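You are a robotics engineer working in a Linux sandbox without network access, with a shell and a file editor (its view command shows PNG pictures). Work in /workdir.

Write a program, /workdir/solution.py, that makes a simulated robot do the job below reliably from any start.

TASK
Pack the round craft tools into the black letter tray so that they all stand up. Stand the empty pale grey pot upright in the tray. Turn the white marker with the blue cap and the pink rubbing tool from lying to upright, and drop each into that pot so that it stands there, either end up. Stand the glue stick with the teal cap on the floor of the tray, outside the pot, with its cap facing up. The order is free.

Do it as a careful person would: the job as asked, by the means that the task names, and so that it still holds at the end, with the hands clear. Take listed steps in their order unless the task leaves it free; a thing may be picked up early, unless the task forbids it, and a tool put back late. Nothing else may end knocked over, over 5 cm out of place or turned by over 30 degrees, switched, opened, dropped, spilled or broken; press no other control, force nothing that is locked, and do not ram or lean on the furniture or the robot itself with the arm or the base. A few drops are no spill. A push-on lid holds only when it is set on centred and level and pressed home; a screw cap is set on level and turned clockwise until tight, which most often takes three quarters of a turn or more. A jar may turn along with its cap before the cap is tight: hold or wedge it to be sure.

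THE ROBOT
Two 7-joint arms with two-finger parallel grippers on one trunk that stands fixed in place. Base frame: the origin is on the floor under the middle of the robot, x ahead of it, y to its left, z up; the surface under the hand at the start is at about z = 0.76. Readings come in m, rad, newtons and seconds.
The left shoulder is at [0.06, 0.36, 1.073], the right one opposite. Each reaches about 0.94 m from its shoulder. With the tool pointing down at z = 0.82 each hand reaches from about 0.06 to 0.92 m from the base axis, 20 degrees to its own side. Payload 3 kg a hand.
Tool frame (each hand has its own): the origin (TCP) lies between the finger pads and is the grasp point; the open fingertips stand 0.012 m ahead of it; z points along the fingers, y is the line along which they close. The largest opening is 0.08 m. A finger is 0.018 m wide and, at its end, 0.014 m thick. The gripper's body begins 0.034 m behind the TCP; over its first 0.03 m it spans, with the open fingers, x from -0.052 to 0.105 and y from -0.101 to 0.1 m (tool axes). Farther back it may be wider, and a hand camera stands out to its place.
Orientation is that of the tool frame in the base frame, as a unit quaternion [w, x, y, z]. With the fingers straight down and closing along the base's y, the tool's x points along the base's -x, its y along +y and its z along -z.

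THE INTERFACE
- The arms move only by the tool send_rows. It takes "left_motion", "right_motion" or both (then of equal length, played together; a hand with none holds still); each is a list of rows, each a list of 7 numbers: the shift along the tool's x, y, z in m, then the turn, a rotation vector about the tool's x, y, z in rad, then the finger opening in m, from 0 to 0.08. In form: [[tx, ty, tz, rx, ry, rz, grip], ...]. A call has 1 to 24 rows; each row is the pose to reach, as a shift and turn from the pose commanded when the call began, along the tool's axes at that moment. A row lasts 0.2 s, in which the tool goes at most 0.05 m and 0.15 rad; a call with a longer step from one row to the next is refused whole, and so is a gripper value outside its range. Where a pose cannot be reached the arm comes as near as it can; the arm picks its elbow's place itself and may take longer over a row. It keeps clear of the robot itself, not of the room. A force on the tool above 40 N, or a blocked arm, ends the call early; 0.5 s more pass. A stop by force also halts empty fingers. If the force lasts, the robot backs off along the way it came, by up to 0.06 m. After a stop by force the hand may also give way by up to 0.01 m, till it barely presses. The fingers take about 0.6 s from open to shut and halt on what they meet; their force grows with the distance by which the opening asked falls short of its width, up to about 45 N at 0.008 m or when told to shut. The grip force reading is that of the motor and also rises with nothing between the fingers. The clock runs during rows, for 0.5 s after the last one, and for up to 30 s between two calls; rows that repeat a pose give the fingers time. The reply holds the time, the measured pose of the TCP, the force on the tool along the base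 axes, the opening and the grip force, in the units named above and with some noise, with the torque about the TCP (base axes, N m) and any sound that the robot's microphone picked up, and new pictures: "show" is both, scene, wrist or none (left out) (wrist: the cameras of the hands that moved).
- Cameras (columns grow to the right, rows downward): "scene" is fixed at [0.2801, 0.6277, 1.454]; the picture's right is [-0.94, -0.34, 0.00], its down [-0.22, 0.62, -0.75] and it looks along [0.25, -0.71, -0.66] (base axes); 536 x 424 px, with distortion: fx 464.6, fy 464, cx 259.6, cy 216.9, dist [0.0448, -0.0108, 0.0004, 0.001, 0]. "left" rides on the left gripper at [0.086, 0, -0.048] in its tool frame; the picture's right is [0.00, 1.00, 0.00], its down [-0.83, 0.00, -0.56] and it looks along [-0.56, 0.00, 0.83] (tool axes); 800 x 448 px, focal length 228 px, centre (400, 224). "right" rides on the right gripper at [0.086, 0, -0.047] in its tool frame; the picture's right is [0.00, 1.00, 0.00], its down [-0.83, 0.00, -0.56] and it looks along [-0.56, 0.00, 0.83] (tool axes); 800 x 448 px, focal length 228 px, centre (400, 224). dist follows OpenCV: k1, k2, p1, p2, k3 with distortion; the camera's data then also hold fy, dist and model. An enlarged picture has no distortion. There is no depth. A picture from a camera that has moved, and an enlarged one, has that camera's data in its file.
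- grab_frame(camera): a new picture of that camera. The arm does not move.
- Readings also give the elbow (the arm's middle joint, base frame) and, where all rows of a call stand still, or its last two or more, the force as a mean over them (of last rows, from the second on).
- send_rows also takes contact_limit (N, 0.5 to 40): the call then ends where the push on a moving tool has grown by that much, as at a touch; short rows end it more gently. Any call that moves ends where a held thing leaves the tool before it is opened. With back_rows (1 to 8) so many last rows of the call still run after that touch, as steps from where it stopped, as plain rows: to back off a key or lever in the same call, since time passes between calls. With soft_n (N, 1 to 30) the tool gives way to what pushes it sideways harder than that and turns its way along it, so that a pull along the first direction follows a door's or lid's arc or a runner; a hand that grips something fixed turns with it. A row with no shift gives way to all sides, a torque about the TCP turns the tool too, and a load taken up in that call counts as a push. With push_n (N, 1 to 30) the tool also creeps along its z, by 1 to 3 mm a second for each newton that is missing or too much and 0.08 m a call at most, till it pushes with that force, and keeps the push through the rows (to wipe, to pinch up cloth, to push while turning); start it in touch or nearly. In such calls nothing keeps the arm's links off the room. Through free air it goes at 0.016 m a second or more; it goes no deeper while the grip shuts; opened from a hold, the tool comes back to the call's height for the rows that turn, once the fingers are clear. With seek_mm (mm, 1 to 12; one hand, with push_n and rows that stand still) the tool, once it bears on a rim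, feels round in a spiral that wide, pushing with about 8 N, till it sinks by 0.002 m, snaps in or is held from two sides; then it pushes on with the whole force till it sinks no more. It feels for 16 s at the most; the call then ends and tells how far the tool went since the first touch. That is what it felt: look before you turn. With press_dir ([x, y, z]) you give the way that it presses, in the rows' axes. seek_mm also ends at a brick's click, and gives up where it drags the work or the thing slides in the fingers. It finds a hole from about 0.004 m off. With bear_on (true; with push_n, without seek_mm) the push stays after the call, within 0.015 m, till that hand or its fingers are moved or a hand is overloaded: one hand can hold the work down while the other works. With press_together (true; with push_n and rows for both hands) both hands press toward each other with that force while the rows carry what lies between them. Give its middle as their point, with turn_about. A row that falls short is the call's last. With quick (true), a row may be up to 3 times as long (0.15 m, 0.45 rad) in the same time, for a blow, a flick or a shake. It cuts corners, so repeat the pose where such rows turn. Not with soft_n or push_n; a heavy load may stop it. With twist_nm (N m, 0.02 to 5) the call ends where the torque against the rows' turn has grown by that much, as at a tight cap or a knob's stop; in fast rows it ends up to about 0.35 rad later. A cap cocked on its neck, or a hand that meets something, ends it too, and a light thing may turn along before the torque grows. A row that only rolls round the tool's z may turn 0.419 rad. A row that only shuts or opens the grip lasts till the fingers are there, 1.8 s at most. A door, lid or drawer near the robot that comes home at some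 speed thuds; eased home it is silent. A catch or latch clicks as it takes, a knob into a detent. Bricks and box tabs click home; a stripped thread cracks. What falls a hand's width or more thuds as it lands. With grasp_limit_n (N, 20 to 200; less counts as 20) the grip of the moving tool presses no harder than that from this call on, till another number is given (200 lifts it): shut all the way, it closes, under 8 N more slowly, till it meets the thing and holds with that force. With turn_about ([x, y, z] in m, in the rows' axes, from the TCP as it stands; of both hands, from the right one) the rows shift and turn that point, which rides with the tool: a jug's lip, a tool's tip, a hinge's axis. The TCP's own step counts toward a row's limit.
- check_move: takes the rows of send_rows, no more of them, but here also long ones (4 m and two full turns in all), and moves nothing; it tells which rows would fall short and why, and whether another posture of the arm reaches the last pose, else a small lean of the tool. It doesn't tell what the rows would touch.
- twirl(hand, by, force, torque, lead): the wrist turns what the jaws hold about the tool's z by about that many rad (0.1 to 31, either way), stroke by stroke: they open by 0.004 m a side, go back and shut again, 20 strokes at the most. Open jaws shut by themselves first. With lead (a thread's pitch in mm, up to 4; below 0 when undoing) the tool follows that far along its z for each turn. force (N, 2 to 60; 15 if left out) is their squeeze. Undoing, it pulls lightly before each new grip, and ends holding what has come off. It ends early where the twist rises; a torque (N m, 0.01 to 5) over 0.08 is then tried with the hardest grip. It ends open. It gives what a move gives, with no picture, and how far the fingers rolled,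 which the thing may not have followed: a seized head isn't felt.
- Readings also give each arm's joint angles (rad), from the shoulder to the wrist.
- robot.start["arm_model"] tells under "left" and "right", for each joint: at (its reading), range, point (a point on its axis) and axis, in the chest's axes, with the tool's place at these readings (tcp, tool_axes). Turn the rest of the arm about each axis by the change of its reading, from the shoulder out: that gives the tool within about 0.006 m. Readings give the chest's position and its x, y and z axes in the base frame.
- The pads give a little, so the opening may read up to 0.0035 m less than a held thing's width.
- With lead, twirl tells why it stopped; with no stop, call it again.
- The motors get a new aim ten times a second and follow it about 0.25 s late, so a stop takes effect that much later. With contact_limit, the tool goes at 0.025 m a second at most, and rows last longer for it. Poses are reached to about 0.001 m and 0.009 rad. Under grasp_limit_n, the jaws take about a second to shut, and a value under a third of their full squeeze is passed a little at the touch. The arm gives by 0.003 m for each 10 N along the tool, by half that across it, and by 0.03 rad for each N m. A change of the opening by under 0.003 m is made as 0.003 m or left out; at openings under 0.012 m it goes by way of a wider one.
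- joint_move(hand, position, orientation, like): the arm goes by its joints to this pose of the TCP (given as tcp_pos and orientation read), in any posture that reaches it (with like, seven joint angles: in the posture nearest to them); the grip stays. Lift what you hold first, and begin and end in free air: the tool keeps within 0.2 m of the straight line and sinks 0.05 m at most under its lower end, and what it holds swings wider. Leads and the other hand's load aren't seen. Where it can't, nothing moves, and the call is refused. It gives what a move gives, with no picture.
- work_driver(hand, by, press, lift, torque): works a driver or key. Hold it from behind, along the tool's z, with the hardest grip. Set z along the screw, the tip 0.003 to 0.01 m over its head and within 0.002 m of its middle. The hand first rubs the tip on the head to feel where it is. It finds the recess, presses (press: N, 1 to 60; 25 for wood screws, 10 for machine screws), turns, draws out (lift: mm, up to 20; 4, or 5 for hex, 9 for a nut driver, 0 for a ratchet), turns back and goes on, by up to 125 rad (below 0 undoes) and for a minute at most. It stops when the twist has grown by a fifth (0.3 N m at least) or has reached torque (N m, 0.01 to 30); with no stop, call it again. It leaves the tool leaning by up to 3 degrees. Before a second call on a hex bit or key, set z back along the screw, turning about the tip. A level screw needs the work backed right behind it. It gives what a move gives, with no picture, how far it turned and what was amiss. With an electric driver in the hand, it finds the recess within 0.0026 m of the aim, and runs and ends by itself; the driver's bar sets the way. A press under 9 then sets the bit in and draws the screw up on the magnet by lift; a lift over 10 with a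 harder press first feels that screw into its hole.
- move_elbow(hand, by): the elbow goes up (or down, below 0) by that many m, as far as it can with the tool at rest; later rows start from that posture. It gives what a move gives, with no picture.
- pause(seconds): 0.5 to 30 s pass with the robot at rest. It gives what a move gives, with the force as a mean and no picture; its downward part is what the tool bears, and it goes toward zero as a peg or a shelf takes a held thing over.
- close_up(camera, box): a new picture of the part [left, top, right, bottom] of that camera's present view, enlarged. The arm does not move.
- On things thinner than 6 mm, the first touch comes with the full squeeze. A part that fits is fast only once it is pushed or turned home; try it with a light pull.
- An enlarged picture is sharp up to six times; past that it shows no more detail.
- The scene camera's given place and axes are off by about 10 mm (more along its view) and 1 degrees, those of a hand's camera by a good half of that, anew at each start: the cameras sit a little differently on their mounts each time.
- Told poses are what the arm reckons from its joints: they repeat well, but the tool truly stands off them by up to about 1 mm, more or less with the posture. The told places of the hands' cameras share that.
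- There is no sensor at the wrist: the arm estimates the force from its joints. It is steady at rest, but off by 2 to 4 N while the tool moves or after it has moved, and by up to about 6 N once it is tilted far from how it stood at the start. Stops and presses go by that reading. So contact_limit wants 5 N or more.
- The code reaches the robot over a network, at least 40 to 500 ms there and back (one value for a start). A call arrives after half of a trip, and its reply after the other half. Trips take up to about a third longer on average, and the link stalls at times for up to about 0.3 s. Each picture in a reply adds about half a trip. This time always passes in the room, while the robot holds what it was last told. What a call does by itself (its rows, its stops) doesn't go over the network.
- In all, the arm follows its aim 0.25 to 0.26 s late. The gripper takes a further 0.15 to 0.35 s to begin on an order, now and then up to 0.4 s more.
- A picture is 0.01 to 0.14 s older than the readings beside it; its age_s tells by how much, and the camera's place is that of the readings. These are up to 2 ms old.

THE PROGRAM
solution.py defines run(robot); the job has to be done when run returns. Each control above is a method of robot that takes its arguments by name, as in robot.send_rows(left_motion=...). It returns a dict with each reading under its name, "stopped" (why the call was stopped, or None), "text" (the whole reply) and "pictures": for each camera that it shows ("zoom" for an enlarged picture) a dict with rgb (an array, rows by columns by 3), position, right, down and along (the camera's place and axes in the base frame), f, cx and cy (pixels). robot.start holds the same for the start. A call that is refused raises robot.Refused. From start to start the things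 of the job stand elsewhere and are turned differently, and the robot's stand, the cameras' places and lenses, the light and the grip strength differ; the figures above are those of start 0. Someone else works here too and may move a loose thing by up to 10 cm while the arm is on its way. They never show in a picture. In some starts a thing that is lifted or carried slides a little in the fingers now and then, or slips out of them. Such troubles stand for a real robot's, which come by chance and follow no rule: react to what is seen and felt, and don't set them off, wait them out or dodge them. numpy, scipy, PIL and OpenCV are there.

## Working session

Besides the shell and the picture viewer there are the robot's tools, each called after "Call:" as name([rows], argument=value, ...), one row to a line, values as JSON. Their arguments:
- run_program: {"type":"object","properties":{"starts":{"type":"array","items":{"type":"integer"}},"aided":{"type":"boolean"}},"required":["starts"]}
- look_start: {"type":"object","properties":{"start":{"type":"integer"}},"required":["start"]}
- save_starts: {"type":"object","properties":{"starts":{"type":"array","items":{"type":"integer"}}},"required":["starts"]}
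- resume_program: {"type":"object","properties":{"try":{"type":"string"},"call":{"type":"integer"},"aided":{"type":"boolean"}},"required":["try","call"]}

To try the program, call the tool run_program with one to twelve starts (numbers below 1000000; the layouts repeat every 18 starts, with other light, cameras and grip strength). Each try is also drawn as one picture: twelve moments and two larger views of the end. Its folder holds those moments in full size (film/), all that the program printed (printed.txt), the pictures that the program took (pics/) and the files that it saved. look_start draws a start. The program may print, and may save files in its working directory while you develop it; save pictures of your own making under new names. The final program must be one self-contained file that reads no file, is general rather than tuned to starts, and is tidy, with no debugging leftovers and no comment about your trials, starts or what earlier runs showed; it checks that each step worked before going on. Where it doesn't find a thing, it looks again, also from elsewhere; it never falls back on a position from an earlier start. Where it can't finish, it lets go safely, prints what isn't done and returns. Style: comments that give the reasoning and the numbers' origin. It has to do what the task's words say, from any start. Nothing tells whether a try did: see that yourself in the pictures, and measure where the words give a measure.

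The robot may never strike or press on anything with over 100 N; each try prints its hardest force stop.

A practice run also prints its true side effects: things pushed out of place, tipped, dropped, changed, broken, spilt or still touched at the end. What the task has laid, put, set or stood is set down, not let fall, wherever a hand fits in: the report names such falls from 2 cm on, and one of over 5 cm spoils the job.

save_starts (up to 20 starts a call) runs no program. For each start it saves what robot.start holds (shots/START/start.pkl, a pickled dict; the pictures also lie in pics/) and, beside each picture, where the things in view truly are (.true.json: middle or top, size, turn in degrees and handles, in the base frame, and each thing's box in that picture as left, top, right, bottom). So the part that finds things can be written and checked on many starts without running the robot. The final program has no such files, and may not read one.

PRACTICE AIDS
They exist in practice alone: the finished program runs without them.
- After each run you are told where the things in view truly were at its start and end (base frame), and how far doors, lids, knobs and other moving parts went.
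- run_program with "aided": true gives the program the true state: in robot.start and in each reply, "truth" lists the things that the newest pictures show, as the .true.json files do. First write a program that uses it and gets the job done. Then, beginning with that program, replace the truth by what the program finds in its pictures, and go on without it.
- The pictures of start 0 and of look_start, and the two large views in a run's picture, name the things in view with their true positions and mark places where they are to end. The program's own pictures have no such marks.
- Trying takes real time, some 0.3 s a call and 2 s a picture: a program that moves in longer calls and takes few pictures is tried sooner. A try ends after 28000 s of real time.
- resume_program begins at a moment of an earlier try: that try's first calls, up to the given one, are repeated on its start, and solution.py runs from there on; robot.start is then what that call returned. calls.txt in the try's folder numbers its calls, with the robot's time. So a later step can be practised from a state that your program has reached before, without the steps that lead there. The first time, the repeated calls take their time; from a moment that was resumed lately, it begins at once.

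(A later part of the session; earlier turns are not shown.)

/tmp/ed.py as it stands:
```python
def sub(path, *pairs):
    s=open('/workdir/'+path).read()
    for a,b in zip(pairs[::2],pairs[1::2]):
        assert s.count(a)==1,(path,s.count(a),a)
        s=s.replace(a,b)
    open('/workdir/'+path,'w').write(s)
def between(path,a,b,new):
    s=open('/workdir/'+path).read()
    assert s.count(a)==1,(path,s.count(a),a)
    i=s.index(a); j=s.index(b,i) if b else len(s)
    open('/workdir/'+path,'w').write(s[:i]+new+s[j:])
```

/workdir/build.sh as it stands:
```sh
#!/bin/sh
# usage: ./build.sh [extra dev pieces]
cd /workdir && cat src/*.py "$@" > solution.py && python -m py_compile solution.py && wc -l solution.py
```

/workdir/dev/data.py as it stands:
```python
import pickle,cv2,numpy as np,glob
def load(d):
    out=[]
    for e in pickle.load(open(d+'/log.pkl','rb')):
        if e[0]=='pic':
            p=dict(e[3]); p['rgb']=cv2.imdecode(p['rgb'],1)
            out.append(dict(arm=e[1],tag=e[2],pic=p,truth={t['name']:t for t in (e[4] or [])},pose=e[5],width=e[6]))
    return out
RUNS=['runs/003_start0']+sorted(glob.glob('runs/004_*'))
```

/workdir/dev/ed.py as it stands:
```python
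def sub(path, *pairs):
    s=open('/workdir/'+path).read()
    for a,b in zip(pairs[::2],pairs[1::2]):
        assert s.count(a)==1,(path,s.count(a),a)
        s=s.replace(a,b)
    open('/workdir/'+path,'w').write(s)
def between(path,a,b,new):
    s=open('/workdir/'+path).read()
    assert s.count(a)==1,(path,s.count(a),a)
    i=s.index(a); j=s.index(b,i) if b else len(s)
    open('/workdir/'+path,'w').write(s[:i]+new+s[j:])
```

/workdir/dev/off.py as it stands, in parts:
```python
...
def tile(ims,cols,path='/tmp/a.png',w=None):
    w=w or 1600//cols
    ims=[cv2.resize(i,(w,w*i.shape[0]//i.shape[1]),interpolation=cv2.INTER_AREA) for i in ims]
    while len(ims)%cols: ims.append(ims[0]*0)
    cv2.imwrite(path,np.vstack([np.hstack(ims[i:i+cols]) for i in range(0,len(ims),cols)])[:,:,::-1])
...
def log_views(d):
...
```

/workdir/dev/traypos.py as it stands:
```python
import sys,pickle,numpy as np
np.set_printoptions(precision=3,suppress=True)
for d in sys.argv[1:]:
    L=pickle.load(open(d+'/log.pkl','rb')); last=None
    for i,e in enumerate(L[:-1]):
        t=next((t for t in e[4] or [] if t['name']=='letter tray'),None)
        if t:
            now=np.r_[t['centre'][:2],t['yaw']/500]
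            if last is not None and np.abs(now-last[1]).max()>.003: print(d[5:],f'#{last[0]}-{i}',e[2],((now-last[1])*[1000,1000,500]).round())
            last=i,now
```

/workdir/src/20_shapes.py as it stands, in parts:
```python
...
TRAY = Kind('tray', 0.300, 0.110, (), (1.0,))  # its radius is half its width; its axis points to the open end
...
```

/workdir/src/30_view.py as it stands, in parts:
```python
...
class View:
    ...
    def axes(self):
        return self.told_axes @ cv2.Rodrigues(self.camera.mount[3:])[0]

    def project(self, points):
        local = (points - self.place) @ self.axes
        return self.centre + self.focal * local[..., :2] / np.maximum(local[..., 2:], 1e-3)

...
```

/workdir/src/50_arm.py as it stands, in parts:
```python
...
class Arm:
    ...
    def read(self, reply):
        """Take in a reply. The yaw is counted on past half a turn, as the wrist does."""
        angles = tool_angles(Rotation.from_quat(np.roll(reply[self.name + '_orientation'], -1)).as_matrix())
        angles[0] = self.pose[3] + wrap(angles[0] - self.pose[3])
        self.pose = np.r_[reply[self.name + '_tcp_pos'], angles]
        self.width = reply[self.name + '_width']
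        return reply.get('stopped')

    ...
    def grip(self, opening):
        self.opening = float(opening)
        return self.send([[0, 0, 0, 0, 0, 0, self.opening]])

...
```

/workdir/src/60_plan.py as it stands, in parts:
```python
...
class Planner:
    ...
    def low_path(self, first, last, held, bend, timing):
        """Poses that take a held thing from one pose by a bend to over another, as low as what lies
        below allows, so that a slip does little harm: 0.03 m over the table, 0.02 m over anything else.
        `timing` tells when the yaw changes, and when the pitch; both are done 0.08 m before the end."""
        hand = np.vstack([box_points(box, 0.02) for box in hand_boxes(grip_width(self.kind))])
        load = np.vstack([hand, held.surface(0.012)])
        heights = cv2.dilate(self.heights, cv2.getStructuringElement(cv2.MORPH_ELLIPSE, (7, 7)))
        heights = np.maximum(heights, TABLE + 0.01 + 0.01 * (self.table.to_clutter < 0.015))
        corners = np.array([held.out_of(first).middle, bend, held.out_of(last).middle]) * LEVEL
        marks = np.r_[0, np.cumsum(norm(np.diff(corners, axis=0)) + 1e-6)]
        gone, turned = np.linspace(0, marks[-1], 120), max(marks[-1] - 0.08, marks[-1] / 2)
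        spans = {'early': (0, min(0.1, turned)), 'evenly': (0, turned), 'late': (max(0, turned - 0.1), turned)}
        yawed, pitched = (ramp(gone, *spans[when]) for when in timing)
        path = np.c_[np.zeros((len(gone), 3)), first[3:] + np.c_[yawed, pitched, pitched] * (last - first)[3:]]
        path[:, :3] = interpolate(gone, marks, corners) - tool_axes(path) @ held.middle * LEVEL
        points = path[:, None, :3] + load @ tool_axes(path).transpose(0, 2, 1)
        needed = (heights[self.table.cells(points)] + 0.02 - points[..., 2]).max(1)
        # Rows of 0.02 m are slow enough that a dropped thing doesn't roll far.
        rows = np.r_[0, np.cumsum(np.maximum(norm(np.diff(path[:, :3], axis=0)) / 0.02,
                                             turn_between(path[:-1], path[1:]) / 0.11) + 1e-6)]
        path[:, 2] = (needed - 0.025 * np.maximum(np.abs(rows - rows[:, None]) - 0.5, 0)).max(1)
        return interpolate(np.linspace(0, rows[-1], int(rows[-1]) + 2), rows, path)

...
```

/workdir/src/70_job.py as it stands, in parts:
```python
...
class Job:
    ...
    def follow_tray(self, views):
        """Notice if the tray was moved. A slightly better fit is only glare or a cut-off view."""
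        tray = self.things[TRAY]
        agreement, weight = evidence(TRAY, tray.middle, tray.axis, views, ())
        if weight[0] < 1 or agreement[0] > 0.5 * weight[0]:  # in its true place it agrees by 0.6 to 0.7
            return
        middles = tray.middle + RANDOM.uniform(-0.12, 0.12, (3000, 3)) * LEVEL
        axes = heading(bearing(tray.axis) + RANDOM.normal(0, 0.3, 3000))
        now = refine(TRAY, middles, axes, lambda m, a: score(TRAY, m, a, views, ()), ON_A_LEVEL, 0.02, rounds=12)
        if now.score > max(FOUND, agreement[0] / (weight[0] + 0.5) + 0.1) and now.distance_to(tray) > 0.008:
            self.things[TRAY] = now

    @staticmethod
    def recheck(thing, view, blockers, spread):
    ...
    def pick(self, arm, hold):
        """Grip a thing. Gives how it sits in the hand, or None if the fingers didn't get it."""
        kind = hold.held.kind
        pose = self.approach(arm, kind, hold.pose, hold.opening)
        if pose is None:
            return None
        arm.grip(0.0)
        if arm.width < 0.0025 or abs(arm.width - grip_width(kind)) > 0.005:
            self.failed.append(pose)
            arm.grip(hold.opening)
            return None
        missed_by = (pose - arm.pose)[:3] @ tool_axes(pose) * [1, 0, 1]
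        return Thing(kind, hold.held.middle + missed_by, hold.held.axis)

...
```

```bash
cd /workdir && python - <<'EOF'
exec(open('dev/ed.py').read())
p='src/70_job.py'
sub(p,'''            self.things[TRAY] = now
''','''            self.things[TRAY] = now
            self.doubted.clear()
''')
sub(p,'''        arm.grip(0.0)
        if arm.width < 0.0025 or''','''        if arm.grip(0.0) or arm.width < 0.0025 or''')
p='src/60_plan.py'
sub(p,'0.03 m over the table, 0.02 m over anything else.','0.03 m over the table, 0.025 m over anything else.')
sub(p,'TABLE + 0.01 + 0.01 * (self.table.to_clutter < 0.015)','TABLE + 0.005 + 0.01 * (self.table.to_clutter < 0.015)')
sub(p,'+ 0.02 - points[..., 2]','+ 0.025 - points[..., 2]')
EOF
grep -h -B1 -A1 "REFUSED" runs/01*/out.txt | cut -c1-200; grep -B2 -A3 "fell short" runs/011_start47/out.txt | cut -c1-200; sed -n '/CHOOSE pot/,/CHOOSE rubb/p' runs/011_start47/out.txt | grep -E "CHOOSE|GONE|FAILED|TRAY|DELIVER|BELIEF" | cut -c1-120
```

```text
  93.4 CHOOSE pot 0.8 s ('left', array([ 0.413, -0.357,  0.847, -2.793,  0.   ,  0.   ]), 0.029, 0.0)
 100.2   REFUSED left [ 0.413 -0.357  1.   ] it found no way there; nothing moved
 110.8   #18 track pot [ 0.429 -0.392  0.813] tilt 0 yaw 0 sc 0.56 ERR [2 1 2] tilt 0 z [0.764, 0.859] was 0.64/1.00
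--
 383.6   lower True -1.2
 387.8   REFUSED left [0.42 0.7  1.1 ] it found no way there; nothing moved
 405.4   #70 search pot [ 0.403 -0.189  0.812] tilt 0 yaw 0 sc 0.67 ERR [-1 -1  1] tilt 0 z [0.764, 0.859] seen 4
--
 176.0   lower True 0.3
 179.9   REFUSED left [0.42 0.7  1.1 ] it found no way there; nothing moved
 195.4   #38 search pot [ 0.547 -0.181  0.811] tilt 0 yaw 0 sc 0.73 ERR [ 0 -2  0] tilt 0 z [0.764, 0.859] seen 4
--
 422.1 CHOOSE rubbing tool 0.4 s ('left', array([0.671, 0.029, 0.775, 0.279, 0.638, 0.   ]), 0.034, 0.05)
 429.6   REFUSED left [0.671 0.029 1.   ] it found no way there; nothing moved
 433.9   #82 track rub [0.65  0.023 0.766] tilt 90 yaw 16 sc 0.62 ERR [-3  5  1] tilt 180 z [0.76, 0.77] was 0.93/1.00
 217.6   #42 inhand d [ 2. -0.  1.] 0.0 rub [0.817 0.135 0.801] tilt 85 yaw -140 sc 0.42 ERR [-1  7 -1] tilt 3 z [0.794, 0.81]
 217.6   carry 38 top 0.9 goal [ 0.554 -0.278  0.846  1.114  0.555  0.003]
 221.9   STOP fell short short by [ 0.183  0.316 -0.078 -2.697  0.004 -0.001] {'step': 0.035} [-0.4, -1.1, -1.7] [0.618, 1.401, -0.18, 0.469, -0.293, 1.578, -0.979]
 221.9   carry 22 top 0.818 goal [0.525 0.395 0.774 0.    0.646 0.   ]
 227.1   #43 inhand d [-2.  0. -1.] 0.0 rub [0.502 0.395 0.795] tilt 90 yaw -0 sc 0.44 ERR [-1 -6 -1] tilt 2 z [0.788, 0.803]
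 231.9   STOP stopped in row 10 (left hand): the force on the tool changed by as muc short by [-0.     0.     0.011  0.005  0.002  0.002] {'step': 0.0015, 'contact_limit': 5} [0.6, -0.8, -0.3] 
  31.8 CHOOSE pot 0.9 s ('left', array([0.61 , 0.043, 0.841, 0.524, 0.   , 0.   ]), 0.029, 0.0)
  58.5   #11 track GONE was 0.04/0.86
  58.5   PICK FAILED
  73.8 TRAY NOW tra [ 0.524 -0.247  0.76 ] tilt 90 yaw -119 s 0.63 ERR [ 1 -1] tilt 0 z [0.76, 0.825]
  73.8 CHOOSE pot 1.0 s ('left', array([ 0.568,  0.034,  0.842, -0.   ,  0.   ,  0.   ]), 0.029, 0.0)
  95.3 BELIEF SHIFT [0.044 0.033 0.   ]
  99.5   DELIVER final False
 111.8   DELIVER aside True
 125.5 TRAY NOW tra [ 0.568 -0.213  0.76 ] tilt 90 yaw -119 s 0.00 ERR [45 33] tilt 0 z [0.76, 0.825]
 139.9 TRAY NOW tra [ 0.522 -0.247  0.76 ] tilt 90 yaw -120 s 0.70 ERR [-1 -1] tilt 0 z [0.76, 0.825]
 139.9 CHOOSE pot 1.0 s ('left', array([ 0.539,  0.395,  0.843, -1.571,  0.   ,  0.   ]), 0.029, 0.0)
 195.4 CHOOSE rubbing tool 0.7 s ('left', array([ 0.799,  0.117,  0.782, -2.463,  0.555,  0.   ]), 0.034, 0.05)
```

```bash
cd /workdir && ./build.sh dev/trace.py && rm -rf runs/00[2345]*/pics runs/00[2345]*/log.pkl; df -h /workdir | tail -1
```

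```text
1645 solution.py
/dev/vda        252G  5.4G   76G   7% /
```

Call:
run_program(starts=[49,50,51,52,53,54,55,56,60,61,63,76], aided=true)

```text
start 49: the program ran to its end; ended at 271 s after 160 calls; force stops 0; side effects: none; picture: runs/012_start49/film.png
truly, at the start (base frame, m): brush pot middle [0.599, -0.004, 0.807], turned -153.0 degrees; tray top [0.476, -0.262, 0.764], turned -25.0 degrees; marker pen middle [0.468, 0.039, 0.769], turned -69.0 degrees; burnisher middle [0.769, 0.078, 0.772], turned -140.0 degrees; glue stick middle [0.375, 0.031, 0.808], turned 44.0 degrees; letter tray middle [0.476, -0.262, 0.792], turned -25.0 degrees; glue gun switch middle [0.685, -0.44, 0.792], slid to 0.0 (shut 0.0, open 0.008); glue gun trigger middle [0.72, -0.408, 0.775], slid to -0.0 (shut 0.0, open 0.012); hot glue gun middle [0.72, -0.405, 0.775], turned -90.0 degrees; small leaf transfer middle [0.782, -0.194, 0.76], its own corners [[0.746, -0.189, 0.76], [0.769, -0.205, 0.76], [0.796, -0.204, 0.76], [0.818, -0.186, 0.76]], 100% lying open; loaded glue stick middle [0.685, -0.473, 0.776], slid to 0.0 (shut 0.0, open 0.05); silicone glue mat middle [0.725, -0.42, 0.761], turned -88.0 degrees; large leaf transfer middle [0.836, -0.215, 0.76], its own corners [[0.819, -0.19, 0.76], [0.804, -0.215, 0.76], [0.851, -0.242, 0.76], [0.87, -0.217, 0.76]], 100% lying open
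truly, at the end (base frame, m): brush pot middle [0.535, -0.209, 0.811], turned -154.0 degrees; tray top [0.476, -0.262, 0.764], turned -25.0 degrees; marker pen middle [0.524, -0.196, 0.833], turned -26.0 degrees; burnisher middle [0.521, -0.228, 0.824], turned -123.0 degrees; glue stick middle [0.439, -0.301, 0.812], turned 44.0 degrees
truly, parts that move: glue gun switch slides from 0 (shut) to 8 (open) mm: 0 at the start, 0 to 0 on the way, 0 at the end; glue gun trigger slides from 0 (shut) to 12 (open) mm: -0 at the start, -0 to -0 on the way, -0 at the end; loaded glue stick slides from 0 (shut) to 50 (open) mm: 0 at the start, 0 to 0 on the way, 0 at the end
All four things stand in the tray.
tries [1, 1, 1, 1] cpu 46 lean [10, 23]

start 50: the program ran to its end; ended at 357 s after 161 calls; force stops 0; side effects: none; picture: runs/012_start50/film.png
truly, at the start (base frame, m): brush pot middle [0.548, 0.026, 0.807], turned -123.0 degrees; tray top [0.53, -0.273, 0.764], turned -180.0 degrees; marker pen middle [0.505, 0.37, 0.769], turned -175.0 degrees; burnisher middle [0.769, 0.128, 0.772], turned -140.0 degrees; glue stick middle [0.577, 0.144, 0.808], turned -30.0 degrees; letter tray middle [0.53, -0.273, 0.792], turned -180.0 degrees; small leaf transfer middle [0.782, -0.144, 0.76], its own corners [[0.746, -0.139, 0.76], [0.769, -0.155, 0.76], [0.796, -0.154, 0.76], [0.818, -0.136, 0.76]], 100% lying open; white backing board middle [0.733, 0.318, 0.761], turned -77.0 degrees; glue gun switch middle [0.685, -0.39, 0.792], slid to 0.0 (shut 0.0, open 0.008); glue gun trigger middle [0.72, -0.358, 0.775], slid to -0.0 (shut 0.0, open 0.012); hot glue gun middle [0.72, -0.355, 0.775], turned -90.0 degrees; spent backing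 paper middle [0.762, 0.284, 0.763], its own corners [[0.734, 0.298, 0.763], [0.732, 0.272, 0.763], [0.79, 0.274, 0.763], [0.792, 0.29, 0.763]], 100% lying open; large leaf transfer middle [0.836, -0.165, 0.76], its own corners [[0.819, -0.14, 0.76], [0.804, -0.165, 0.76], [0.851, -0.192, 0.76], [0.87, -0.167, 0.76]], 100% lying open; silicone glue mat middle [0.725, -0.37, 0.761], turned -88.0 degrees; loaded glue stick middle [0.685, -0.423, 0.776], slid to 0.0 (shut 0.0, open 0.05); framed sign middle [0.8, 0.05, 0.767], turned -90.0 degrees
truly, at the end (base frame, m): brush pot middle [0.516, -0.207, 0.811], turned -123.0 degrees; tray top [0.53, -0.273, 0.764], turned -180.0 degrees; marker pen middle [0.501, -0.206, 0.834], turned -159.0 degrees; burnisher middle [0.508, -0.224, 0.827], turned -129.0 degrees; glue stick middle [0.551, -0.331, 0.812], turned -30.0 degrees
truly, parts that move: glue gun switch slides from 0 (shut) to 8 (open) mm: 0 at the start, 0 to 0 on the way, 0 at the end; glue gun trigger slides from 0 (shut) to 12 (open) mm: -0 at the start, -0 to -0 on the way, -0 at the end; loaded glue stick slides from 0 (shut) to 50 (open) mm: 0 at the start, 0 to 0 on the way, 0 at the end
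All four things stand in the tray.
tries [1, 1, 1, 1] cpu 47 lean [14, 23]

start 51: the program ran to its end; ended at 971 s after 494 calls; force stops 0; side effects: none; picture: runs/012_start51/film.png
truly, at the start (base frame, m): brush pot middle [0.597, -0.047, 0.807], turned -129.0 degrees; tray top [0.476, -0.318, 0.764], turned -95.0 degrees; marker pen middle [0.477, 0.297, 0.769], turned 0.0 degrees; burnisher middle [0.769, 0.078, 0.772], turned -140.0 degrees; glue stick middle [0.462, -0.164, 0.808], turned -78.0 degrees; glue gun switch middle [0.685, -0.44, 0.792], slid to 0.0 (shut 0.0, open 0.008); letter tray middle [0.476, -0.318, 0.792], turned -95.0 degrees; olive sprig transfer middle [0.79, 0.113, 0.767], its own corners [[0.79, 0.126, 0.767], [0.754, 0.097, 0.767], [0.823, 0.111, 0.767], [0.828, 0.13, 0.767]], 100% lying open; white backing board middle [0.733, 0.268, 0.761], turned -77.0 degrees; spent backing paper middle [0.762, 0.234, 0.763], its own corners [[0.734, 0.248, 0.763], [0.732, 0.222, 0.763], [0.79, 0.225, 0.763], [0.792, 0.241, 0.763]], 100% lying open; hot glue gun middle [0.72, -0.405, 0.775], turned -90.0 degrees; glue gun trigger middle [0.72, -0.408, 0.775], slid to -0.0 (shut 0.0, open 0.012); loaded glue stick middle [0.685, -0.473, 0.776], slid to 0.0 (shut 0.0, open 0.05); framed sign middle [0.8, 0.0, 0.767], turned -90.0 degrees; silicone glue mat middle [0.725, -0.42, 0.761], turned -88.0 degrees
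truly, at the end (base frame, m): brush pot middle [0.431, -0.284, 0.811], turned -124.0 degrees; tray top [0.477, -0.319, 0.764], turned -95.0 degrees; marker pen middle [0.435, -0.262, 0.835], turned 96.0 degrees; burnisher middle [0.434, -0.306, 0.826], turned -97.0 degrees; glue stick middle [0.544, -0.267, 0.812], turned 96.0 degrees
truly, parts that move: glue gun switch slides from 0 (shut) to 8 (open) mm: 0 at the start, 0 to 0 on the way, 0 at the end; glue gun trigger slides from 0 (shut) to 12 (open) mm: -0 at the start, -0 to -0 on the way, -0 at the end; loaded glue stick slides from 0 (shut) to 50 (open) mm: 0 at the start, 0 to 0 on the way, 0 at the end
All four things stand in the tray.
tries [2, 1, 4, 10] cpu 132 lean [13, 12]

start 52: the program ran to its end; ended at 315 s after 177 calls; force stops 0; side effects: none; picture: runs/012_start52/film.png
truly, at the start (base frame, m): brush pot middle [0.629, 0.143, 0.807], turned 140.0 degrees; tray top [0.524, -0.311, 0.764], turned 179.0 degrees; marker pen middle [0.53, 0.4, 0.769], turned -56.0 degrees; burnisher middle [0.819, 0.128, 0.772], turned -140.0 degrees; glue stick middle [0.544, 0.063, 0.808], turned 86.0 degrees; letter tray middle [0.524, -0.311, 0.792], turned 179.0 degrees; white backing board middle [0.783, 0.318, 0.761], turned -77.0 degrees; spent backing paper middle [0.812, 0.284, 0.763], its own corners [[0.784, 0.298, 0.763], [0.782, 0.272, 0.763], [0.84, 0.274, 0.763], [0.842, 0.29, 0.763]], 100% lying open
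truly, at the end (base frame, m): brush pot middle [0.51, -0.244, 0.811], turned 142.0 degrees; tray top [0.524, -0.311, 0.764], turned 179.0 degrees; marker pen middle [0.524, -0.25, 0.834], turned 123.0 degrees; burnisher middle [0.498, -0.256, 0.825], turned -149.0 degrees; glue stick middle [0.585, -0.205, 0.812], turned 111.0 degrees
truly, parts that move: glue gun trigger slides from 0 (shut) to 12 (open) mm: -0 at the start, -0 to -0 on the way, -0 at the end; glue gun switch slides from 0 (shut) to 8 (open) mm: 0 at the start, 0 to 0 on the way, 0 at the end; loaded glue stick slides from 0 (shut) to 50 (open) mm: 0 at the start, 0 to 0 on the way, 0 at the end
All four things stand in the tray.
tries [1, 1, 2, 1] cpu 52 lean [14, 21]

start 53: the program ran to its end; ended at 527 s after 275 calls; force stops 1, the hardest at 40 N; side effects: none; picture: runs/012_start53/film.png
truly, at the start (base frame, m): brush pot middle [0.432, -0.023, 0.807], turned -91.0 degrees; tray top [0.39, -0.269, 0.764], turned -8.0 degrees; marker pen middle [0.383, 0.197, 0.769], turned 120.0 degrees; burnisher middle [0.719, 0.078, 0.772], turned -140.0 degrees; glue stick middle [0.511, 0.121, 0.808], turned -16.0 degrees; glue gun switch middle [0.635, -0.44, 0.792], slid to 0.0 (shut 0.0, open 0.008); glue gun trigger middle [0.67, -0.408, 0.775], slid to -0.0 (shut 0.0, open 0.012); hot glue gun middle [0.67, -0.405, 0.775], turned -90.0 degrees; letter tray middle [0.39, -0.269, 0.792], turned -8.0 degrees; white backing board middle [0.683, 0.268, 0.761], turned -77.0 degrees; silicone glue mat middle [0.675, -0.42, 0.761], turned -88.0 degrees; loaded glue stick middle [0.635, -0.473, 0.776], slid to 0.0 (shut 0.0, open 0.05); small leaf transfer middle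 [0.732, -0.194, 0.76], its own corners [[0.696, -0.188, 0.76], [0.719, -0.205, 0.76], [0.746, -0.204, 0.76], [0.768, -0.186, 0.76]], 100% lying open; spent backing paper middle [0.712, 0.234, 0.763], its own corners [[0.684, 0.248, 0.763], [0.682, 0.222, 0.763], [0.74, 0.225, 0.763], [0.742, 0.241, 0.763]], 100% lying open; large leaf transfer middle [0.786, -0.215, 0.76], its own corners [[0.769, -0.19, 0.76], [0.754, -0.215, 0.76], [0.801, -0.242, 0.76], [0.821, -0.216, 0.76]], 100% lying open; printout middle [0.751, 0.304, 0.763], its own corners [[0.691, 0.379, 0.763], [0.694, 0.227, 0.763], [0.81, 0.229, 0.763], [0.807, 0.381, 0.761]], 100% lying open
truly, at the end (base frame, m): brush pot middle [0.41, -0.201, 0.811], turned -91.0 degrees; tray top [0.39, -0.269, 0.764], turned -8.0 degrees; marker pen middle [0.392, -0.204, 0.833], turned 42.0 degrees; burnisher middle [0.406, -0.221, 0.827], turned -119.0 degrees; glue stick middle [0.404, -0.328, 0.812], turned -117.0 degrees
truly, parts that move: glue gun switch slides from 0 (shut) to 8 (open) mm: 0 at the start, 0 to 0 on the way, 0 at the end; glue gun trigger slides from 0 (shut) to 12 (open) mm: -0 at the start, -0 to -0 on the way, -0 at the end; loaded glue stick slides from 0 (shut) to 50 (open) mm: 0 at the start, 0 to 0 on the way, 0 at the end
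All four things stand in the tray.
tries [2, 1, 2, 4] cpu 69 lean [16, 20]

start 54: the program ran to its end; ended at 352 s after 188 calls; force stops 0; side effects: none; picture: runs/012_start54/film.png
truly, at the start (base frame, m): brush pot middle [0.557, -0.006, 0.807], turned -121.0 degrees; tray top [0.511, -0.319, 0.764], turned 173.0 degrees; marker pen middle [0.583, 0.277, 0.769], turned -29.0 degrees; burnisher middle [0.819, 0.078, 0.772], turned -140.0 degrees; glue stick middle [0.454, 0.145, 0.808], turned -3.0 degrees; letter tray middle [0.511, -0.319, 0.792], turned 173.0 degrees; glue gun switch middle [0.735, -0.44, 0.792], slid to 0.0 (shut 0.0, open 0.008)
truly, at the end (base frame, m): brush pot middle [0.508, -0.249, 0.811], turned -122.0 degrees; tray top [0.511, -0.319, 0.764], turned 173.0 degrees; marker pen middle [0.521, -0.259, 0.833], turned -56.0 degrees; burnisher middle [0.501, -0.272, 0.824], turned -111.0 degrees; glue stick middle [0.584, -0.225, 0.812], turned 13.0 degrees
truly, parts that move: glue gun switch slides from 0 (shut) to 8 (open) mm: 0 at the start, 0 to 0 on the way, 0 at the end; glue gun trigger slides from 0 (shut) to 12 (open) mm: -0 at the start, -0 to -0 on the way, -0 at the end; loaded glue stick slides from 0 (shut) to 50 (open) mm: 0 at the start, 0 to 0 on the way, 0 at the end
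All four things stand in the tray.
tries [1, 2, 1, 1] cpu 51 lean [14, 22]

start 55: the program ran to its end; ended at 345 s after 193 calls; force stops 0; side effects: none; picture: runs/012_start55/film.png
truly, at the start (base frame, m): brush pot middle [0.547, -0.004, 0.807], turned -162.0 degrees; tray top [0.462, -0.496, 0.764], turned -13.0 degrees; marker pen middle [0.456, 0.202, 0.769], turned -38.0 degrees; burnisher middle [0.769, 0.078, 0.772], turned -140.0 degrees; glue stick middle [0.416, 0.067, 0.808], turned 47.0 degrees; letter tray middle [0.462, -0.496, 0.792], turned -13.0 degrees; glue gun switch middle [0.685, -0.44, 0.792], slid to 0.0 (shut 0.0, open 0.008); hot glue gun middle [0.72, -0.405, 0.775], turned -90.0 degrees; loaded glue stick middle [0.685, -0.473, 0.776], slid to 0.0 (shut 0.0, open 0.05); glue gun trigger middle [0.72, -0.408, 0.775], slid to -0.0 (shut 0.0, open 0.012); silicone glue mat middle [0.725, -0.42, 0.761], turned -88.0 degrees; white backing board middle [0.733, 0.268, 0.761], turned -77.0 degrees; spent backing paper middle [0.762, 0.234, 0.763], its own corners [[0.734, 0.248, 0.763], [0.732, 0.222, 0.763], [0.79, 0.225, 0.763], [0.792, 0.241, 0.763]], 100% lying open
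truly, at the end (base frame, m): brush pot middle [0.51, -0.451, 0.811], turned 178.0 degrees; tray top [0.462, -0.496, 0.764], turned -13.0 degrees; marker pen middle [0.49, -0.43, 0.868], turned -60.0 degrees; burnisher middle [0.515, -0.458, 0.814], turned -57.0 degrees; glue stick middle [0.426, -0.531, 0.812], turned 52.0 degrees; letter tray middle [0.462, -0.496, 0.792], turned -13.0 degrees; old wood plaque middle [0.7, 0.665, 0.766], turned -94.0 degrees
truly, parts that move: glue gun switch slides from 0 (shut) to 8 (open) mm: 0 at the start, 0 to 0 on the way, 0 at the end; loaded glue stick slides from 0 (shut) to 50 (open) mm: 0 at the start, 0 to 0 on the way, 0 at the end; glue gun trigger slides from 0 (shut) to 12 (open) mm: -0 at the start, -0 to -0 on the way, -0 at the end
All four things stand in the tray.
tries [2, 1, 1, 1] cpu 70 lean [32, 13]

start 56: the program ran to its end; ended at 289 s after 162 calls; force stops 0; side effects: none; picture: runs/012_start56/film.png
truly, at the start (base frame, m): brush pot middle [0.526, -0.001, 0.807], turned -177.0 degrees; tray top [0.491, -0.283, 0.764], turned 2.0 degrees; marker pen middle [0.532, 0.335, 0.769], turned 162.0 degrees; burnisher middle [0.769, 0.078, 0.772], turned -140.0 degrees; glue stick middle [0.565, 0.14, 0.808], turned -40.0 degrees; letter tray middle [0.491, -0.283, 0.792], turned 2.0 degrees; white backing board middle [0.733, 0.268, 0.761], turned -77.0 degrees; spent backing paper middle [0.762, 0.234, 0.763], its own corners [[0.734, 0.248, 0.763], [0.732, 0.222, 0.763], [0.79, 0.225, 0.763], [0.792, 0.241, 0.763]], 100% lying open; glue gun switch middle [0.685, -0.44, 0.792], slid to 0.0 (shut 0.0, open 0.008); small leaf transfer middle [0.782, -0.194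, 0.76], its own corners [[0.746, -0.188, 0.76], [0.769, -0.205, 0.76], [0.796, -0.204, 0.76], [0.818, -0.186, 0.76]], 100% lying open; glue gun trigger middle [0.72, -0.408, 0.775], slid to -0.0 (shut 0.0, open 0.012); hot glue gun middle [0.72, -0.405, 0.775], turned -90.0 degrees; bare wood plaque middle [0.71, 0.47, 0.766], turned -87.0 degrees; printout middle [0.801, 0.304, 0.763], its own corners [[0.741, 0.379, 0.763], [0.744, 0.227, 0.763], [0.86, 0.229, 0.763], [0.857, 0.381, 0.761]], 100% lying open; silicone glue mat middle [0.725, -0.42, 0.761], turned -88.0 degrees; loaded glue stick middle [0.685, -0.473, 0.776], slid to 0.0 (shut 0.0, open 0.05)
truly, at the end (base frame, m): brush pot middle [0.516, -0.206, 0.811], turned 179.0 degrees; tray top [0.491, -0.283, 0.764], turned 2.0 degrees; marker pen middle [0.531, -0.211, 0.834], turned 130.0 degrees; burnisher middle [0.507, -0.223, 0.827], turned -133.0 degrees; glue stick middle [0.501, -0.335, 0.812], turned -49.0 degrees
truly, parts that move: glue gun switch slides from 0 (shut) to 8 (open) mm: 0 at the start, 0 to 0 on the way, 0 at the end; glue gun trigger slides from 0 (shut) to 12 (open) mm: -0 at the start, -0 to -0 on the way, -0 at the end; loaded glue stick slides from 0 (shut) to 50 (open) mm: 0 at the start, 0 to 0 on the way, 0 at the end
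All four things stand in the tray.
tries [1, 1, 1, 1] cpu 48 lean [10, 21]

start 60: the program ran to its end; ended at 371 s after 202 calls; force stops 0; side effects: none; picture: runs/012_start60/film.png
truly, at the start (base frame, m): brush pot middle [0.485, 0.033, 0.807], turned -106.0 degrees; tray top [0.415, -0.327, 0.764], turned 149.0 degrees; marker pen middle [0.432, 0.294, 0.769], turned -64.0 degrees; burnisher middle [0.719, 0.128, 0.772], turned -140.0 degrees; glue stick middle [0.307, 0.055, 0.808], turned -90.0 degrees; glue gun switch middle [0.635, -0.39, 0.792], slid to 0.0 (shut 0.0, open 0.008); glue gun trigger middle [0.67, -0.358, 0.775], slid to -0.0 (shut 0.0, open 0.012); hot glue gun middle [0.67, -0.355, 0.775], turned -90.0 degrees; small leaf transfer middle [0.732, -0.144, 0.76], its own corners [[0.696, -0.139, 0.76], [0.719, -0.155, 0.76], [0.746, -0.154, 0.76], [0.768, -0.136, 0.76]], 100% lying open; silicone glue mat middle [0.675, -0.37, 0.761], turned -88.0 degrees; loaded glue stick middle [0.635, -0.423, 0.776], slid to 0.0 (shut 0.0, open 0.05); large leaf transfer middle [0.786, -0.165, 0.76], its own corners [[0.769, -0.14, 0.76], [0.754, -0.165, 0.76], [0.801, -0.192, 0.76], [0.82, -0.167, 0.76]], 100% lying open; wooden heart middle [0.822, -0.251, 0.762], turned -70.0 degrees; wooden star middle [0.837, -0.315, 0.762], turned -98.0 degrees; white backing board middle [0.683, 0.318, 0.761], turned -77.0 degrees; letter tray middle [0.415, -0.327, 0.792], turned 149.0 degrees
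truly, at the end (base frame, m): brush pot middle [0.461, -0.271, 0.811], turned -104.0 degrees; tray top [0.415, -0.327, 0.764], turned 149.0 degrees; marker pen middle [0.447, -0.267, 0.834], turned -165.0 degrees; burnisher middle [0.448, -0.289, 0.825], turned -113.0 degrees; glue stick middle [0.369, -0.322, 0.812], turned -95.0 degrees; old wood plaque middle [0.65, 0.715, 0.766], turned -94.0 degrees; bare wood plaque middle [0.66, 0.52, 0.766], turned -87.0 degrees
truly, parts that move: glue gun switch slides from 0 (shut) to 8 (open) mm: 0 at the start, 0 to 0 on the way, 0 at the end; glue gun trigger slides from 0 (shut) to 12 (open) mm: -0 at the start, -0 to -0 on the way, -0 at the end; loaded glue stick slides from 0 (shut) to 50 (open) mm: 0 at the start, 0 to 0 on the way, 0 at the end
All four things stand in the tray.
tries [3, 1, 1, 1] cpu 55 lean [9, 21]

start 61: the program ran to its end; ended at 329 s after 160 calls; force stops 0; side effects: none; picture: runs/012_start61/film.png
truly, at the start (base frame, m): brush pot middle [0.452, -0.089, 0.807], turned -64.0 degrees; tray top [0.468, -0.356, 0.764], turned -172.0 degrees; marker pen middle [0.494, 0.239, 0.769], turned -55.0 degrees; burnisher middle [0.769, 0.028, 0.772], turned -140.0 degrees; glue stick middle [0.49, 0.069, 0.808], turned -53.0 degrees; letter tray middle [0.468, -0.356, 0.792], turned -172.0 degrees; white backing board middle [0.733, 0.218, 0.761], turned -77.0 degrees; spent backing paper middle [0.762, 0.184, 0.763], its own corners [[0.734, 0.198, 0.763], [0.732, 0.172, 0.763], [0.79, 0.175, 0.763], [0.792, 0.191, 0.763]], 100% lying open; glue gun switch middle [0.685, -0.49, 0.792], slid to 0.0 (shut 0.0, open 0.008); olive sprig transfer middle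 [0.79, 0.063, 0.767], its own corners [[0.79, 0.076, 0.767], [0.754, 0.047, 0.767], [0.823, 0.061, 0.767], [0.828, 0.08, 0.767]], 100% lying open; printout middle [0.801, 0.254, 0.763], its own corners [[0.741, 0.329, 0.763], [0.744, 0.177, 0.763], [0.86, 0.179, 0.763], [0.857, 0.331, 0.761]], 100% lying open; hot glue gun middle [0.72, -0.455, 0.775], turned -90.0 degrees; glue gun trigger middle [0.72, -0.458, 0.775], slid to -0.0 (shut 0.0, open 0.012); loaded glue stick middle [0.685, -0.523, 0.776], slid to 0.0 (shut 0.0, open 0.05); silicone glue mat middle [0.725, -0.47, 0.761], turned -88.0 degrees; lid middle [0.91, 0.35, 0.839], turned -100.0 degrees
truly, at the end (base frame, m): brush pot middle [0.465, -0.291, 0.811], turned -66.0 degrees; tray top [0.468, -0.356, 0.764], turned -172.0 degrees; marker pen middle [0.483, -0.291, 0.834], turned 142.0 degrees; burnisher middle [0.452, -0.301, 0.827], turned -162.0 degrees; glue stick middle [0.5, -0.414, 0.812], turned -53.0 degrees; old wood plaque middle [0.7, 0.615, 0.766], turned -94.0 degrees
truly, parts that move: glue gun switch slides from 0 (shut) to 8 (open) mm: 0 at the start, 0 to 0 on the way, 0 at the end; glue gun trigger slides from 0 (shut) to 12 (open) mm: -0 at the start, -0 to -0 on the way, -0 at the end; loaded glue stick slides from 0 (shut) to 50 (open) mm: 0 at the start, 0 to 0 on the way, 0 at the end
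All four things stand in the tray.
tries [1, 1, 1, 1] cpu 48 lean [19, 22]

start 63: the program ran to its end; ended at 281 s after 160 calls; force stops 0; side effects: none; picture: runs/012_start63/film.png
truly, at the start (base frame, m): brush pot middle [0.399, -0.061, 0.807], turned 40.0 degrees; tray top [0.449, -0.316, 0.764], turned 90.0 degrees; marker pen middle [0.449, 0.042, 0.769], turned 161.0 degrees; burnisher middle [0.769, 0.028, 0.772], turned -140.0 degrees; glue stick middle [0.368, 0.128, 0.808], turned 58.0 degrees; letter tray middle [0.449, -0.316, 0.792], turned 90.0 degrees; white backing board middle [0.733, 0.218, 0.761], turned -77.0 degrees; spent backing paper middle [0.762, 0.184, 0.763], its own corners [[0.734, 0.198, 0.763], [0.732, 0.172, 0.763], [0.79, 0.175, 0.763], [0.792, 0.191, 0.763]], 100% lying open; olive sprig transfer middle [0.79, 0.063, 0.767], its own corners [[0.79, 0.076, 0.767], [0.754, 0.047, 0.767], [0.823, 0.061, 0.767], [0.828, 0.08, 0.767]], 100% lying open
truly, at the end (base frame, m): brush pot middle [0.425, -0.292, 0.811], turned 37.0 degrees; tray top [0.449, -0.316, 0.764], turned 90.0 degrees; marker pen middle [0.409, -0.294, 0.832], turned 24.0 degrees; burnisher middle [0.406, -0.307, 0.825], turned -141.0 degrees; glue stick middle [0.527, -0.275, 0.812], turned 59.0 degrees; old wood plaque middle [0.7, 0.615, 0.766], turned -94.0 degrees
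truly, parts that move: glue gun switch slides from 0 (shut) to 8 (open) mm: 0 at the start, 0 to 0 on the way, 0 at the end; glue gun trigger slides from 0 (shut) to 12 (open) mm: -0 at the start, -0 to -0 on the way, -0 at the end; loaded glue stick slides from 0 (shut) to 50 (open) mm: 0 at the start, 0 to 0 on the way, 0 at the end
All four things stand in the tray.
tries [1, 1, 1, 1] cpu 47 lean [7, 23]

start 76: the program ran to its end; ended at 356 s after 163 calls; force stops 0; side effects: none; picture: runs/012_start76/film.png
truly, at the start (base frame, m): brush pot middle [0.536, 0.164, 0.807], turned 91.0 degrees; tray top [0.496, -0.41, 0.764], turned 17.0 degrees; marker pen middle [0.575, 0.277, 0.769], turned 132.0 degrees; burnisher middle [0.819, 0.028, 0.772], turned -140.0 degrees; glue stick middle [0.498, -0.045, 0.808], turned -81.0 degrees; white backing board middle [0.783, 0.218, 0.761], turned -77.0 degrees; spent backing paper middle [0.812, 0.184, 0.763], its own corners [[0.784, 0.198, 0.763], [0.782, 0.172, 0.763], [0.84, 0.174, 0.763], [0.842, 0.19, 0.763]], 100% lying open; printout middle [0.851, 0.254, 0.763], its own corners [[0.791, 0.329, 0.763], [0.794, 0.177, 0.763], [0.91, 0.179, 0.763], [0.907, 0.331, 0.761]], 100% lying open; letter tray middle [0.496, -0.41, 0.792], turned 17.0 degrees; bare wood plaque middle [0.76, 0.42, 0.766], turned -87.0 degrees; olive sprig transfer middle [0.84, 0.063, 0.767], its own corners [[0.84, 0.076, 0.767], [0.804, 0.047, 0.767], [0.873, 0.061, 0.767], [0.878, 0.08, 0.767]], 100% lying open; small leaf transfer middle [0.832, -0.244, 0.76], its own corners [[0.796, -0.239, 0.76], [0.819, -0.255, 0.76], [0.846, -0.254, 0.76], [0.868, -0.236, 0.76]], 100% lying open; lid middle [0.96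, 0.35, 0.839], turned -100.0 degrees; glue gun switch middle [0.735, -0.49, 0.792], slid to 0.0 (shut 0.0, open 0.008); glue gun trigger middle [0.77, -0.458, 0.775], slid to -0.0 (shut 0.0, open 0.012); hot glue gun middle [0.77, -0.455, 0.775], turned -90.0 degrees
truly, at the end (base frame, m): brush pot middle [0.517, -0.346, 0.811], turned 96.0 degrees; tray top [0.496, -0.41, 0.764], turned 17.0 degrees; marker pen middle [0.528, -0.346, 0.836], turned 178.0 degrees; burnisher middle [0.541, -0.343, 0.827], turned -1.0 degrees; glue stick middle [0.526, -0.469, 0.812], turned -81.0 degrees; letter tray middle [0.496, -0.41, 0.792], turned 17.0 degrees
truly, parts that move: glue gun switch slides from 0 (shut) to 8 (open) mm: 0 at the start, 0 to 0 on the way, 0 at the end; glue gun trigger slides from 0 (shut) to 12 (open) mm: -0 at the start, -0 to -0 on the way, -0 at the end; loaded glue stick slides from 0 (shut) to 50 (open) mm: 0 at the start, 0 to 0 on the way, 0 at the end
All four things stand in the tray.
tries [1, 1, 1, 1] cpu 48 lean [24, 9]
```

```bash
cd /workdir && sed -n '/CHOOSE rubb/,$p' runs/012_start55/out.txt | grep -vE "track|search (pot|glu)|done|glu" | cut -c1-150 | sed 's/ \+/ /g' | head -26; cat > dev/crop.py <<'EOF'
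"""crops about a place of some logged views: run x y z size idx..."""
exec(open('dev/off.py').read())
a=sys.argv; L=pickle.load(open(a[1]+'/log.pkl','rb')); pickle.dump([L[int(i)] for i in a[6:]]+L[-1:],open('/tmp/log.pkl','wb')); p=np.array(a[2:5],float); ims=[]
for v in log_views('/tmp'):
    n=int(v.focal*float(a[5])/((p-v.place)@v.axes[:,2])); ims.append(cv2.resize(cv2.getRectSubPix(v.rgb,(n,n),tuple(map(float,v.project(p[None])[0]))),(260,260),interpolation=cv2.INTER_CUBIC))
tile(ims,min(5,len(ims)),w=260)
EOF
python dev/crop.py runs/012_start55 .505 -.445 .86 .2 -5 -4 -3 -2
```

```text
 151.0 CHOOSE rubbing tool 0.8 s ('left', array([ 0.748, 0.069, 0.783, -2.451, 0.557, 0. ]), 0.034, 0.05)
 169.0 grip 0.0099 None
 170.4 #32 inhand d [-0. 0. -0.] 0.0 rub [0.767 0.082 0.802] tilt 85 yaw -141 sc 0.47 ERR [-2 5 -1] tilt 3 z [0.794, 0.811]
 170.4 carry 45 top 0.967 goal [ 0.492 -0.442 0.862 -1.309 -0.75 0. ]
 181.6 #33 inhand d [ 0. -0. 0.] 0.0 rub [ 0.493 -0.447 0.934] tilt 10 yaw -73 sc 0.46 ERR [-5 -1 -2] tilt 78 z [0.876, 0.996]
 188.9 lower True -0.1
 204.4 #37 search rub [ 0.498 -0.441 0.814] tilt 33 yaw -46 sc 0.57 ERR [-2 4 0] tilt 111 z [0.759, 0.868] seen 4
 217.2 #41 search rub [ 0.496 -0.438 0.813] tilt 40 yaw -44 sc 0.61 ERR [-4 7 -1] tilt 111 z [0.759, 0.868] seen 4
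 217.2 #41 potsearch rub [ 0.498 -0.44 0.816] tilt 152 yaw 132 sc 0.56 ERR [-2 5 2] tilt 111 z [0.759, 0.868] seen 4
 217.2 FIND pot True
 217.2 CHOOSE marker 1.6 s ('right', array([0.42 , 0.232, 0.773, 2.481, 0.653, 0. ]), 0.042, 0.05)
 237.1 grip 0.0158 None
 238.4 #45 inhand d [ 0. -0. 0.] 0.0 mar [0.456 0.203 0.798] tilt 90 yaw -38 sc 0.44 ERR [-1 1 0] tilt 0 z [0.789, 0.807]
 238.4 carry 41 top 1.003 goal [ 0.49 -0.428 0.889 2.094 -0.75 0. ]
 248.4 #46 inhand d [ 1. -0. 0.] 0.0 mar [ 0.491 -0.429 0.955] tilt 170 yaw -61 sc 0.38 ERR [0 1 0] tilt 80 z [0.887, 1.023]
 254.1 STOP stopped in row 20 (right hand): the force on the tool changed by as mu short by [-0. -0. 0.014 0.002 0.002 -0.004] {'step': 0.0
 256.0 STOP stopped in row 3 (right hand): the force on the tool changed by as muc short by [ 0. -0. 0.013 -0.006 0.004 0.008] {'step': 0.0
 256.0 lower True 25.3
 269.5 #50 search rub [ 0.511 -0.454 0.816] tilt 34 yaw -52 sc 0.60 ERR [-4 4 2] tilt 99 z [0.759, 0.87] seen 4
 269.5 #50 potsearch rub [ 0.512 -0.454 0.818] tilt 33 yaw -55 sc 0.59 ERR [-3 4 4] tilt 99 z [0.759, 0.87] seen 4
 269.5 #50 search mar [ 0.83 -0.424 0.819] tilt 122 yaw -41 sc 0.33 ERR [340 6 -49] tilt 80 z [0.8, 0.936] seen 2
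 269.5 #50 potsearch mar [ 0.492 -0.436 0.836] tilt 167 yaw -69 sc 0.31 ERR [ 2 -6 -32] tilt 80 z [0.8, 0.936] seen 3
 292.1 grip 0.0238 None
 293.5 carry 32 top 0.989 goal [ 0.425 -0.53 0.846 1.833 -0.925 0. ]
 306.4 STOP stopped in row 10 (right hand): the force on the tool changed by as mu short by [-0. 0.001 0.011 0.007 -0.003 -0.011] {'step': 0.0
 306.4 lower True 0.7
```

View /tmp/a.png

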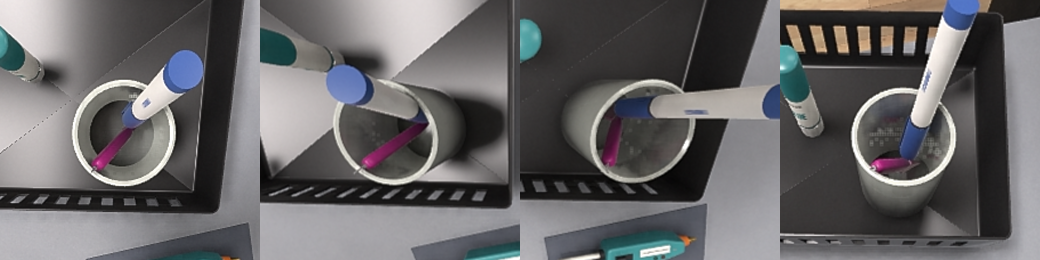

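```bash
cd /workdir && grep -E "(search|track) pot" runs/012_start55/out.txt | sed -n '7,13p' | cut -c1-100 | sed 's/ \+/ /g'; for s in 51 53 60; do python dev/brief.py runs/012_start$s | grep -oE "CHOOSE \w{3}|ASIDE \w{3}|NUDGE \w{3}|SLIP|DROPPED|PICK FAILED|FIND|STOP \w+ \w+|REFUSED|GONE|DELIVER final" | tr '\n' ',' | sed 's/CHOOSE //g; s/stopped in/force/g'; echo; done; grep -B3 -A2 -E "grip .* stopped" runs/012_start53/out.txt | cut -c1-190 | sed 's/ \+/ /g'; grep -h -B2 -A1 "PICK FAILED" runs/012_start60/out.txt | cut -c1-150 | sed 's/ \+/ /g'
```

```text
 181.6 #33 track pot [ 0.5 -0.437 0.811] tilt 0 yaw 0 sc 0.46 ERR [0 0 0] tilt 0 z [0.764, 0.85
 204.4 #37 search pot [ 0.497 -0.44 0.811] tilt 0 yaw 0 sc 0.74 ERR [-1 0 0] tilt 0 z [0.764, 
 217.2 #41 search pot [ 0.497 -0.439 0.811] tilt 0 yaw 0 sc 0.73 ERR [-1 1 0] tilt 0 z [0.764, 
 248.4 #46 track pot [ 0.497 -0.439 0.811] tilt 0 yaw 0 sc 0.33 ERR [-1 1 0] tilt 0 z [0.764, 0
 269.5 #50 search pot [ 0.508 -0.45 0.812] tilt 0 yaw 0 sc 0.67 ERR [-2 1 1] tilt 0 z [0.764, 
 323.5 #59 search pot [ 0.508 -0.45 0.811] tilt 0 yaw 0 sc 0.68 ERR [-2 1 0] tilt 0 z [0.764, 
 334.9 #63 search pot [ 0.508 -0.45 0.812] tilt 0 yaw 0 sc 0.67 ERR [-2 1 1] tilt 0 z [0.764, 
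pot,rub,mar,SLIP,mar,SLIP,mar,SLIP,mar,glu,SLIP,ASIDE glu,GONE,PICK FAILED,NUDGE glu,ASIDE glu,SLIP,NUDGE glu,STOP force,NUDGE glu,ASIDE pot,NUDGE glu,ASIDE glu,pot,glu,
pot,rub,mar,SLIP,mar,glu,SLIP,FIND,glu,SLIP,ASIDE glu,glu,
pot,GONE,PICK FAILED,pot,SLIP,pot,rub,mar,glu,
 65.1 #10 track pot [0.485 0.033 0.807] tilt 0 yaw 0 sc 0.50 ERR [0 0 0] tilt 0 z [0.76, 0.855] was 0.69/1.00
 69.2 #11 track GONE was 0.02/0.84
 69.2 PICK FAILED
 82.2 #15 search pot [0.467 0.112 0.808] tilt 0 yaw 0 sc 0.69 ERR [-1 0 1] tilt 0 z [0.76, 0.855] seen 4
```

```bash
cd /workdir && grep -i -E "stop|force" runs/012_start53/calls.txt | head -5 | cut -c1-200; grep -E "STOP" runs/012_start53/out.txt | grep -v "changed by" | cut -c1-140; sed -n '/ASIDE glue/,/DELIVER aside/p' runs/012_start53/out.txt | cut -c1-160 | sed 's/ \+/ /g' | head -12; python dev/traypos.py runs/012*
```

```text
 195.0   STOP stopped in row 5 (left hand): the force on the tool passed its limit a short by [0.    0.002 0.002 0.005 0.001 0.006] {'step':
 203.3   STOP stopped in row 13 (left hand): the held thing left the tool; the comma short by [ 0.035  0.343 -0.13   3.95   1.397  0.004] {'
 313.5   STOP stopped in row 15 (left hand): the held thing left the tool; the comma short by [ 0.194  0.181  0.001  0.038 -0.     0.004] {'
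 377.0   STOP stopped in row 11 (right hand): the held thing left the tool; the comm short by [ 0.164  0.108 -0.048 -0.111  1.571  0.002] {'
 393.1 ASIDE glue stick 3.4 s ('right', array([ 0.578, -0.196, 0.782, 1.382, 0.005, 0.349]), 0.032, 1.11)
 406.0 #65 track glu [ 0.572 -0.229 0.773] tilt 90 yaw 79 sc 0.53 ERR [1 0 0] tilt 90 z [0.759, 0.786] was 0.78/1.00
 410.5 #66 track glu [ 0.572 -0.23 0.773] tilt 90 yaw 79 sc 0.46 ERR [ 1 -1 0] tilt 90 z [0.759, 0.786] was 0.66/0.98
 413.4 #67 track glu [ 0.57 -0.23 0.773] tilt 90 yaw 80 sc 0.35 ERR [ 2 -2 0] tilt 90 z [0.759, 0.786] was 0.38/0.89
 417.9 grip 0.0231 None
 419.4 #68 inhand d [ 1. 0. -0.] 0.0 glu [ 0.566 -0.23 0.804] tilt 90 yaw 80 sc 0.27 ERR [ 1 -2 2] tilt 90 z [0.785, 0.818]
 419.4 carry 21 top 0.82 goal [ 0.56 0.065 0.78 0. -0. 0. ]
 425.2 #69 inhand d [-0. -0. 0.] 0.0 glu [0.525 0.065 0.801] tilt 90 yaw 0 sc 0.23 ERR [0 0 3] tilt 89 z [0.78, 0.816]
 431.4 STOP stopped in row 11 (right hand): the force on the tool changed by as mu short by [ 0. 0. 0.013 -0.002 0.002 0.002] {'step': 0.0015, 'cont
 431.4 lower True 2.6
 431.4 DELIVER aside True
```

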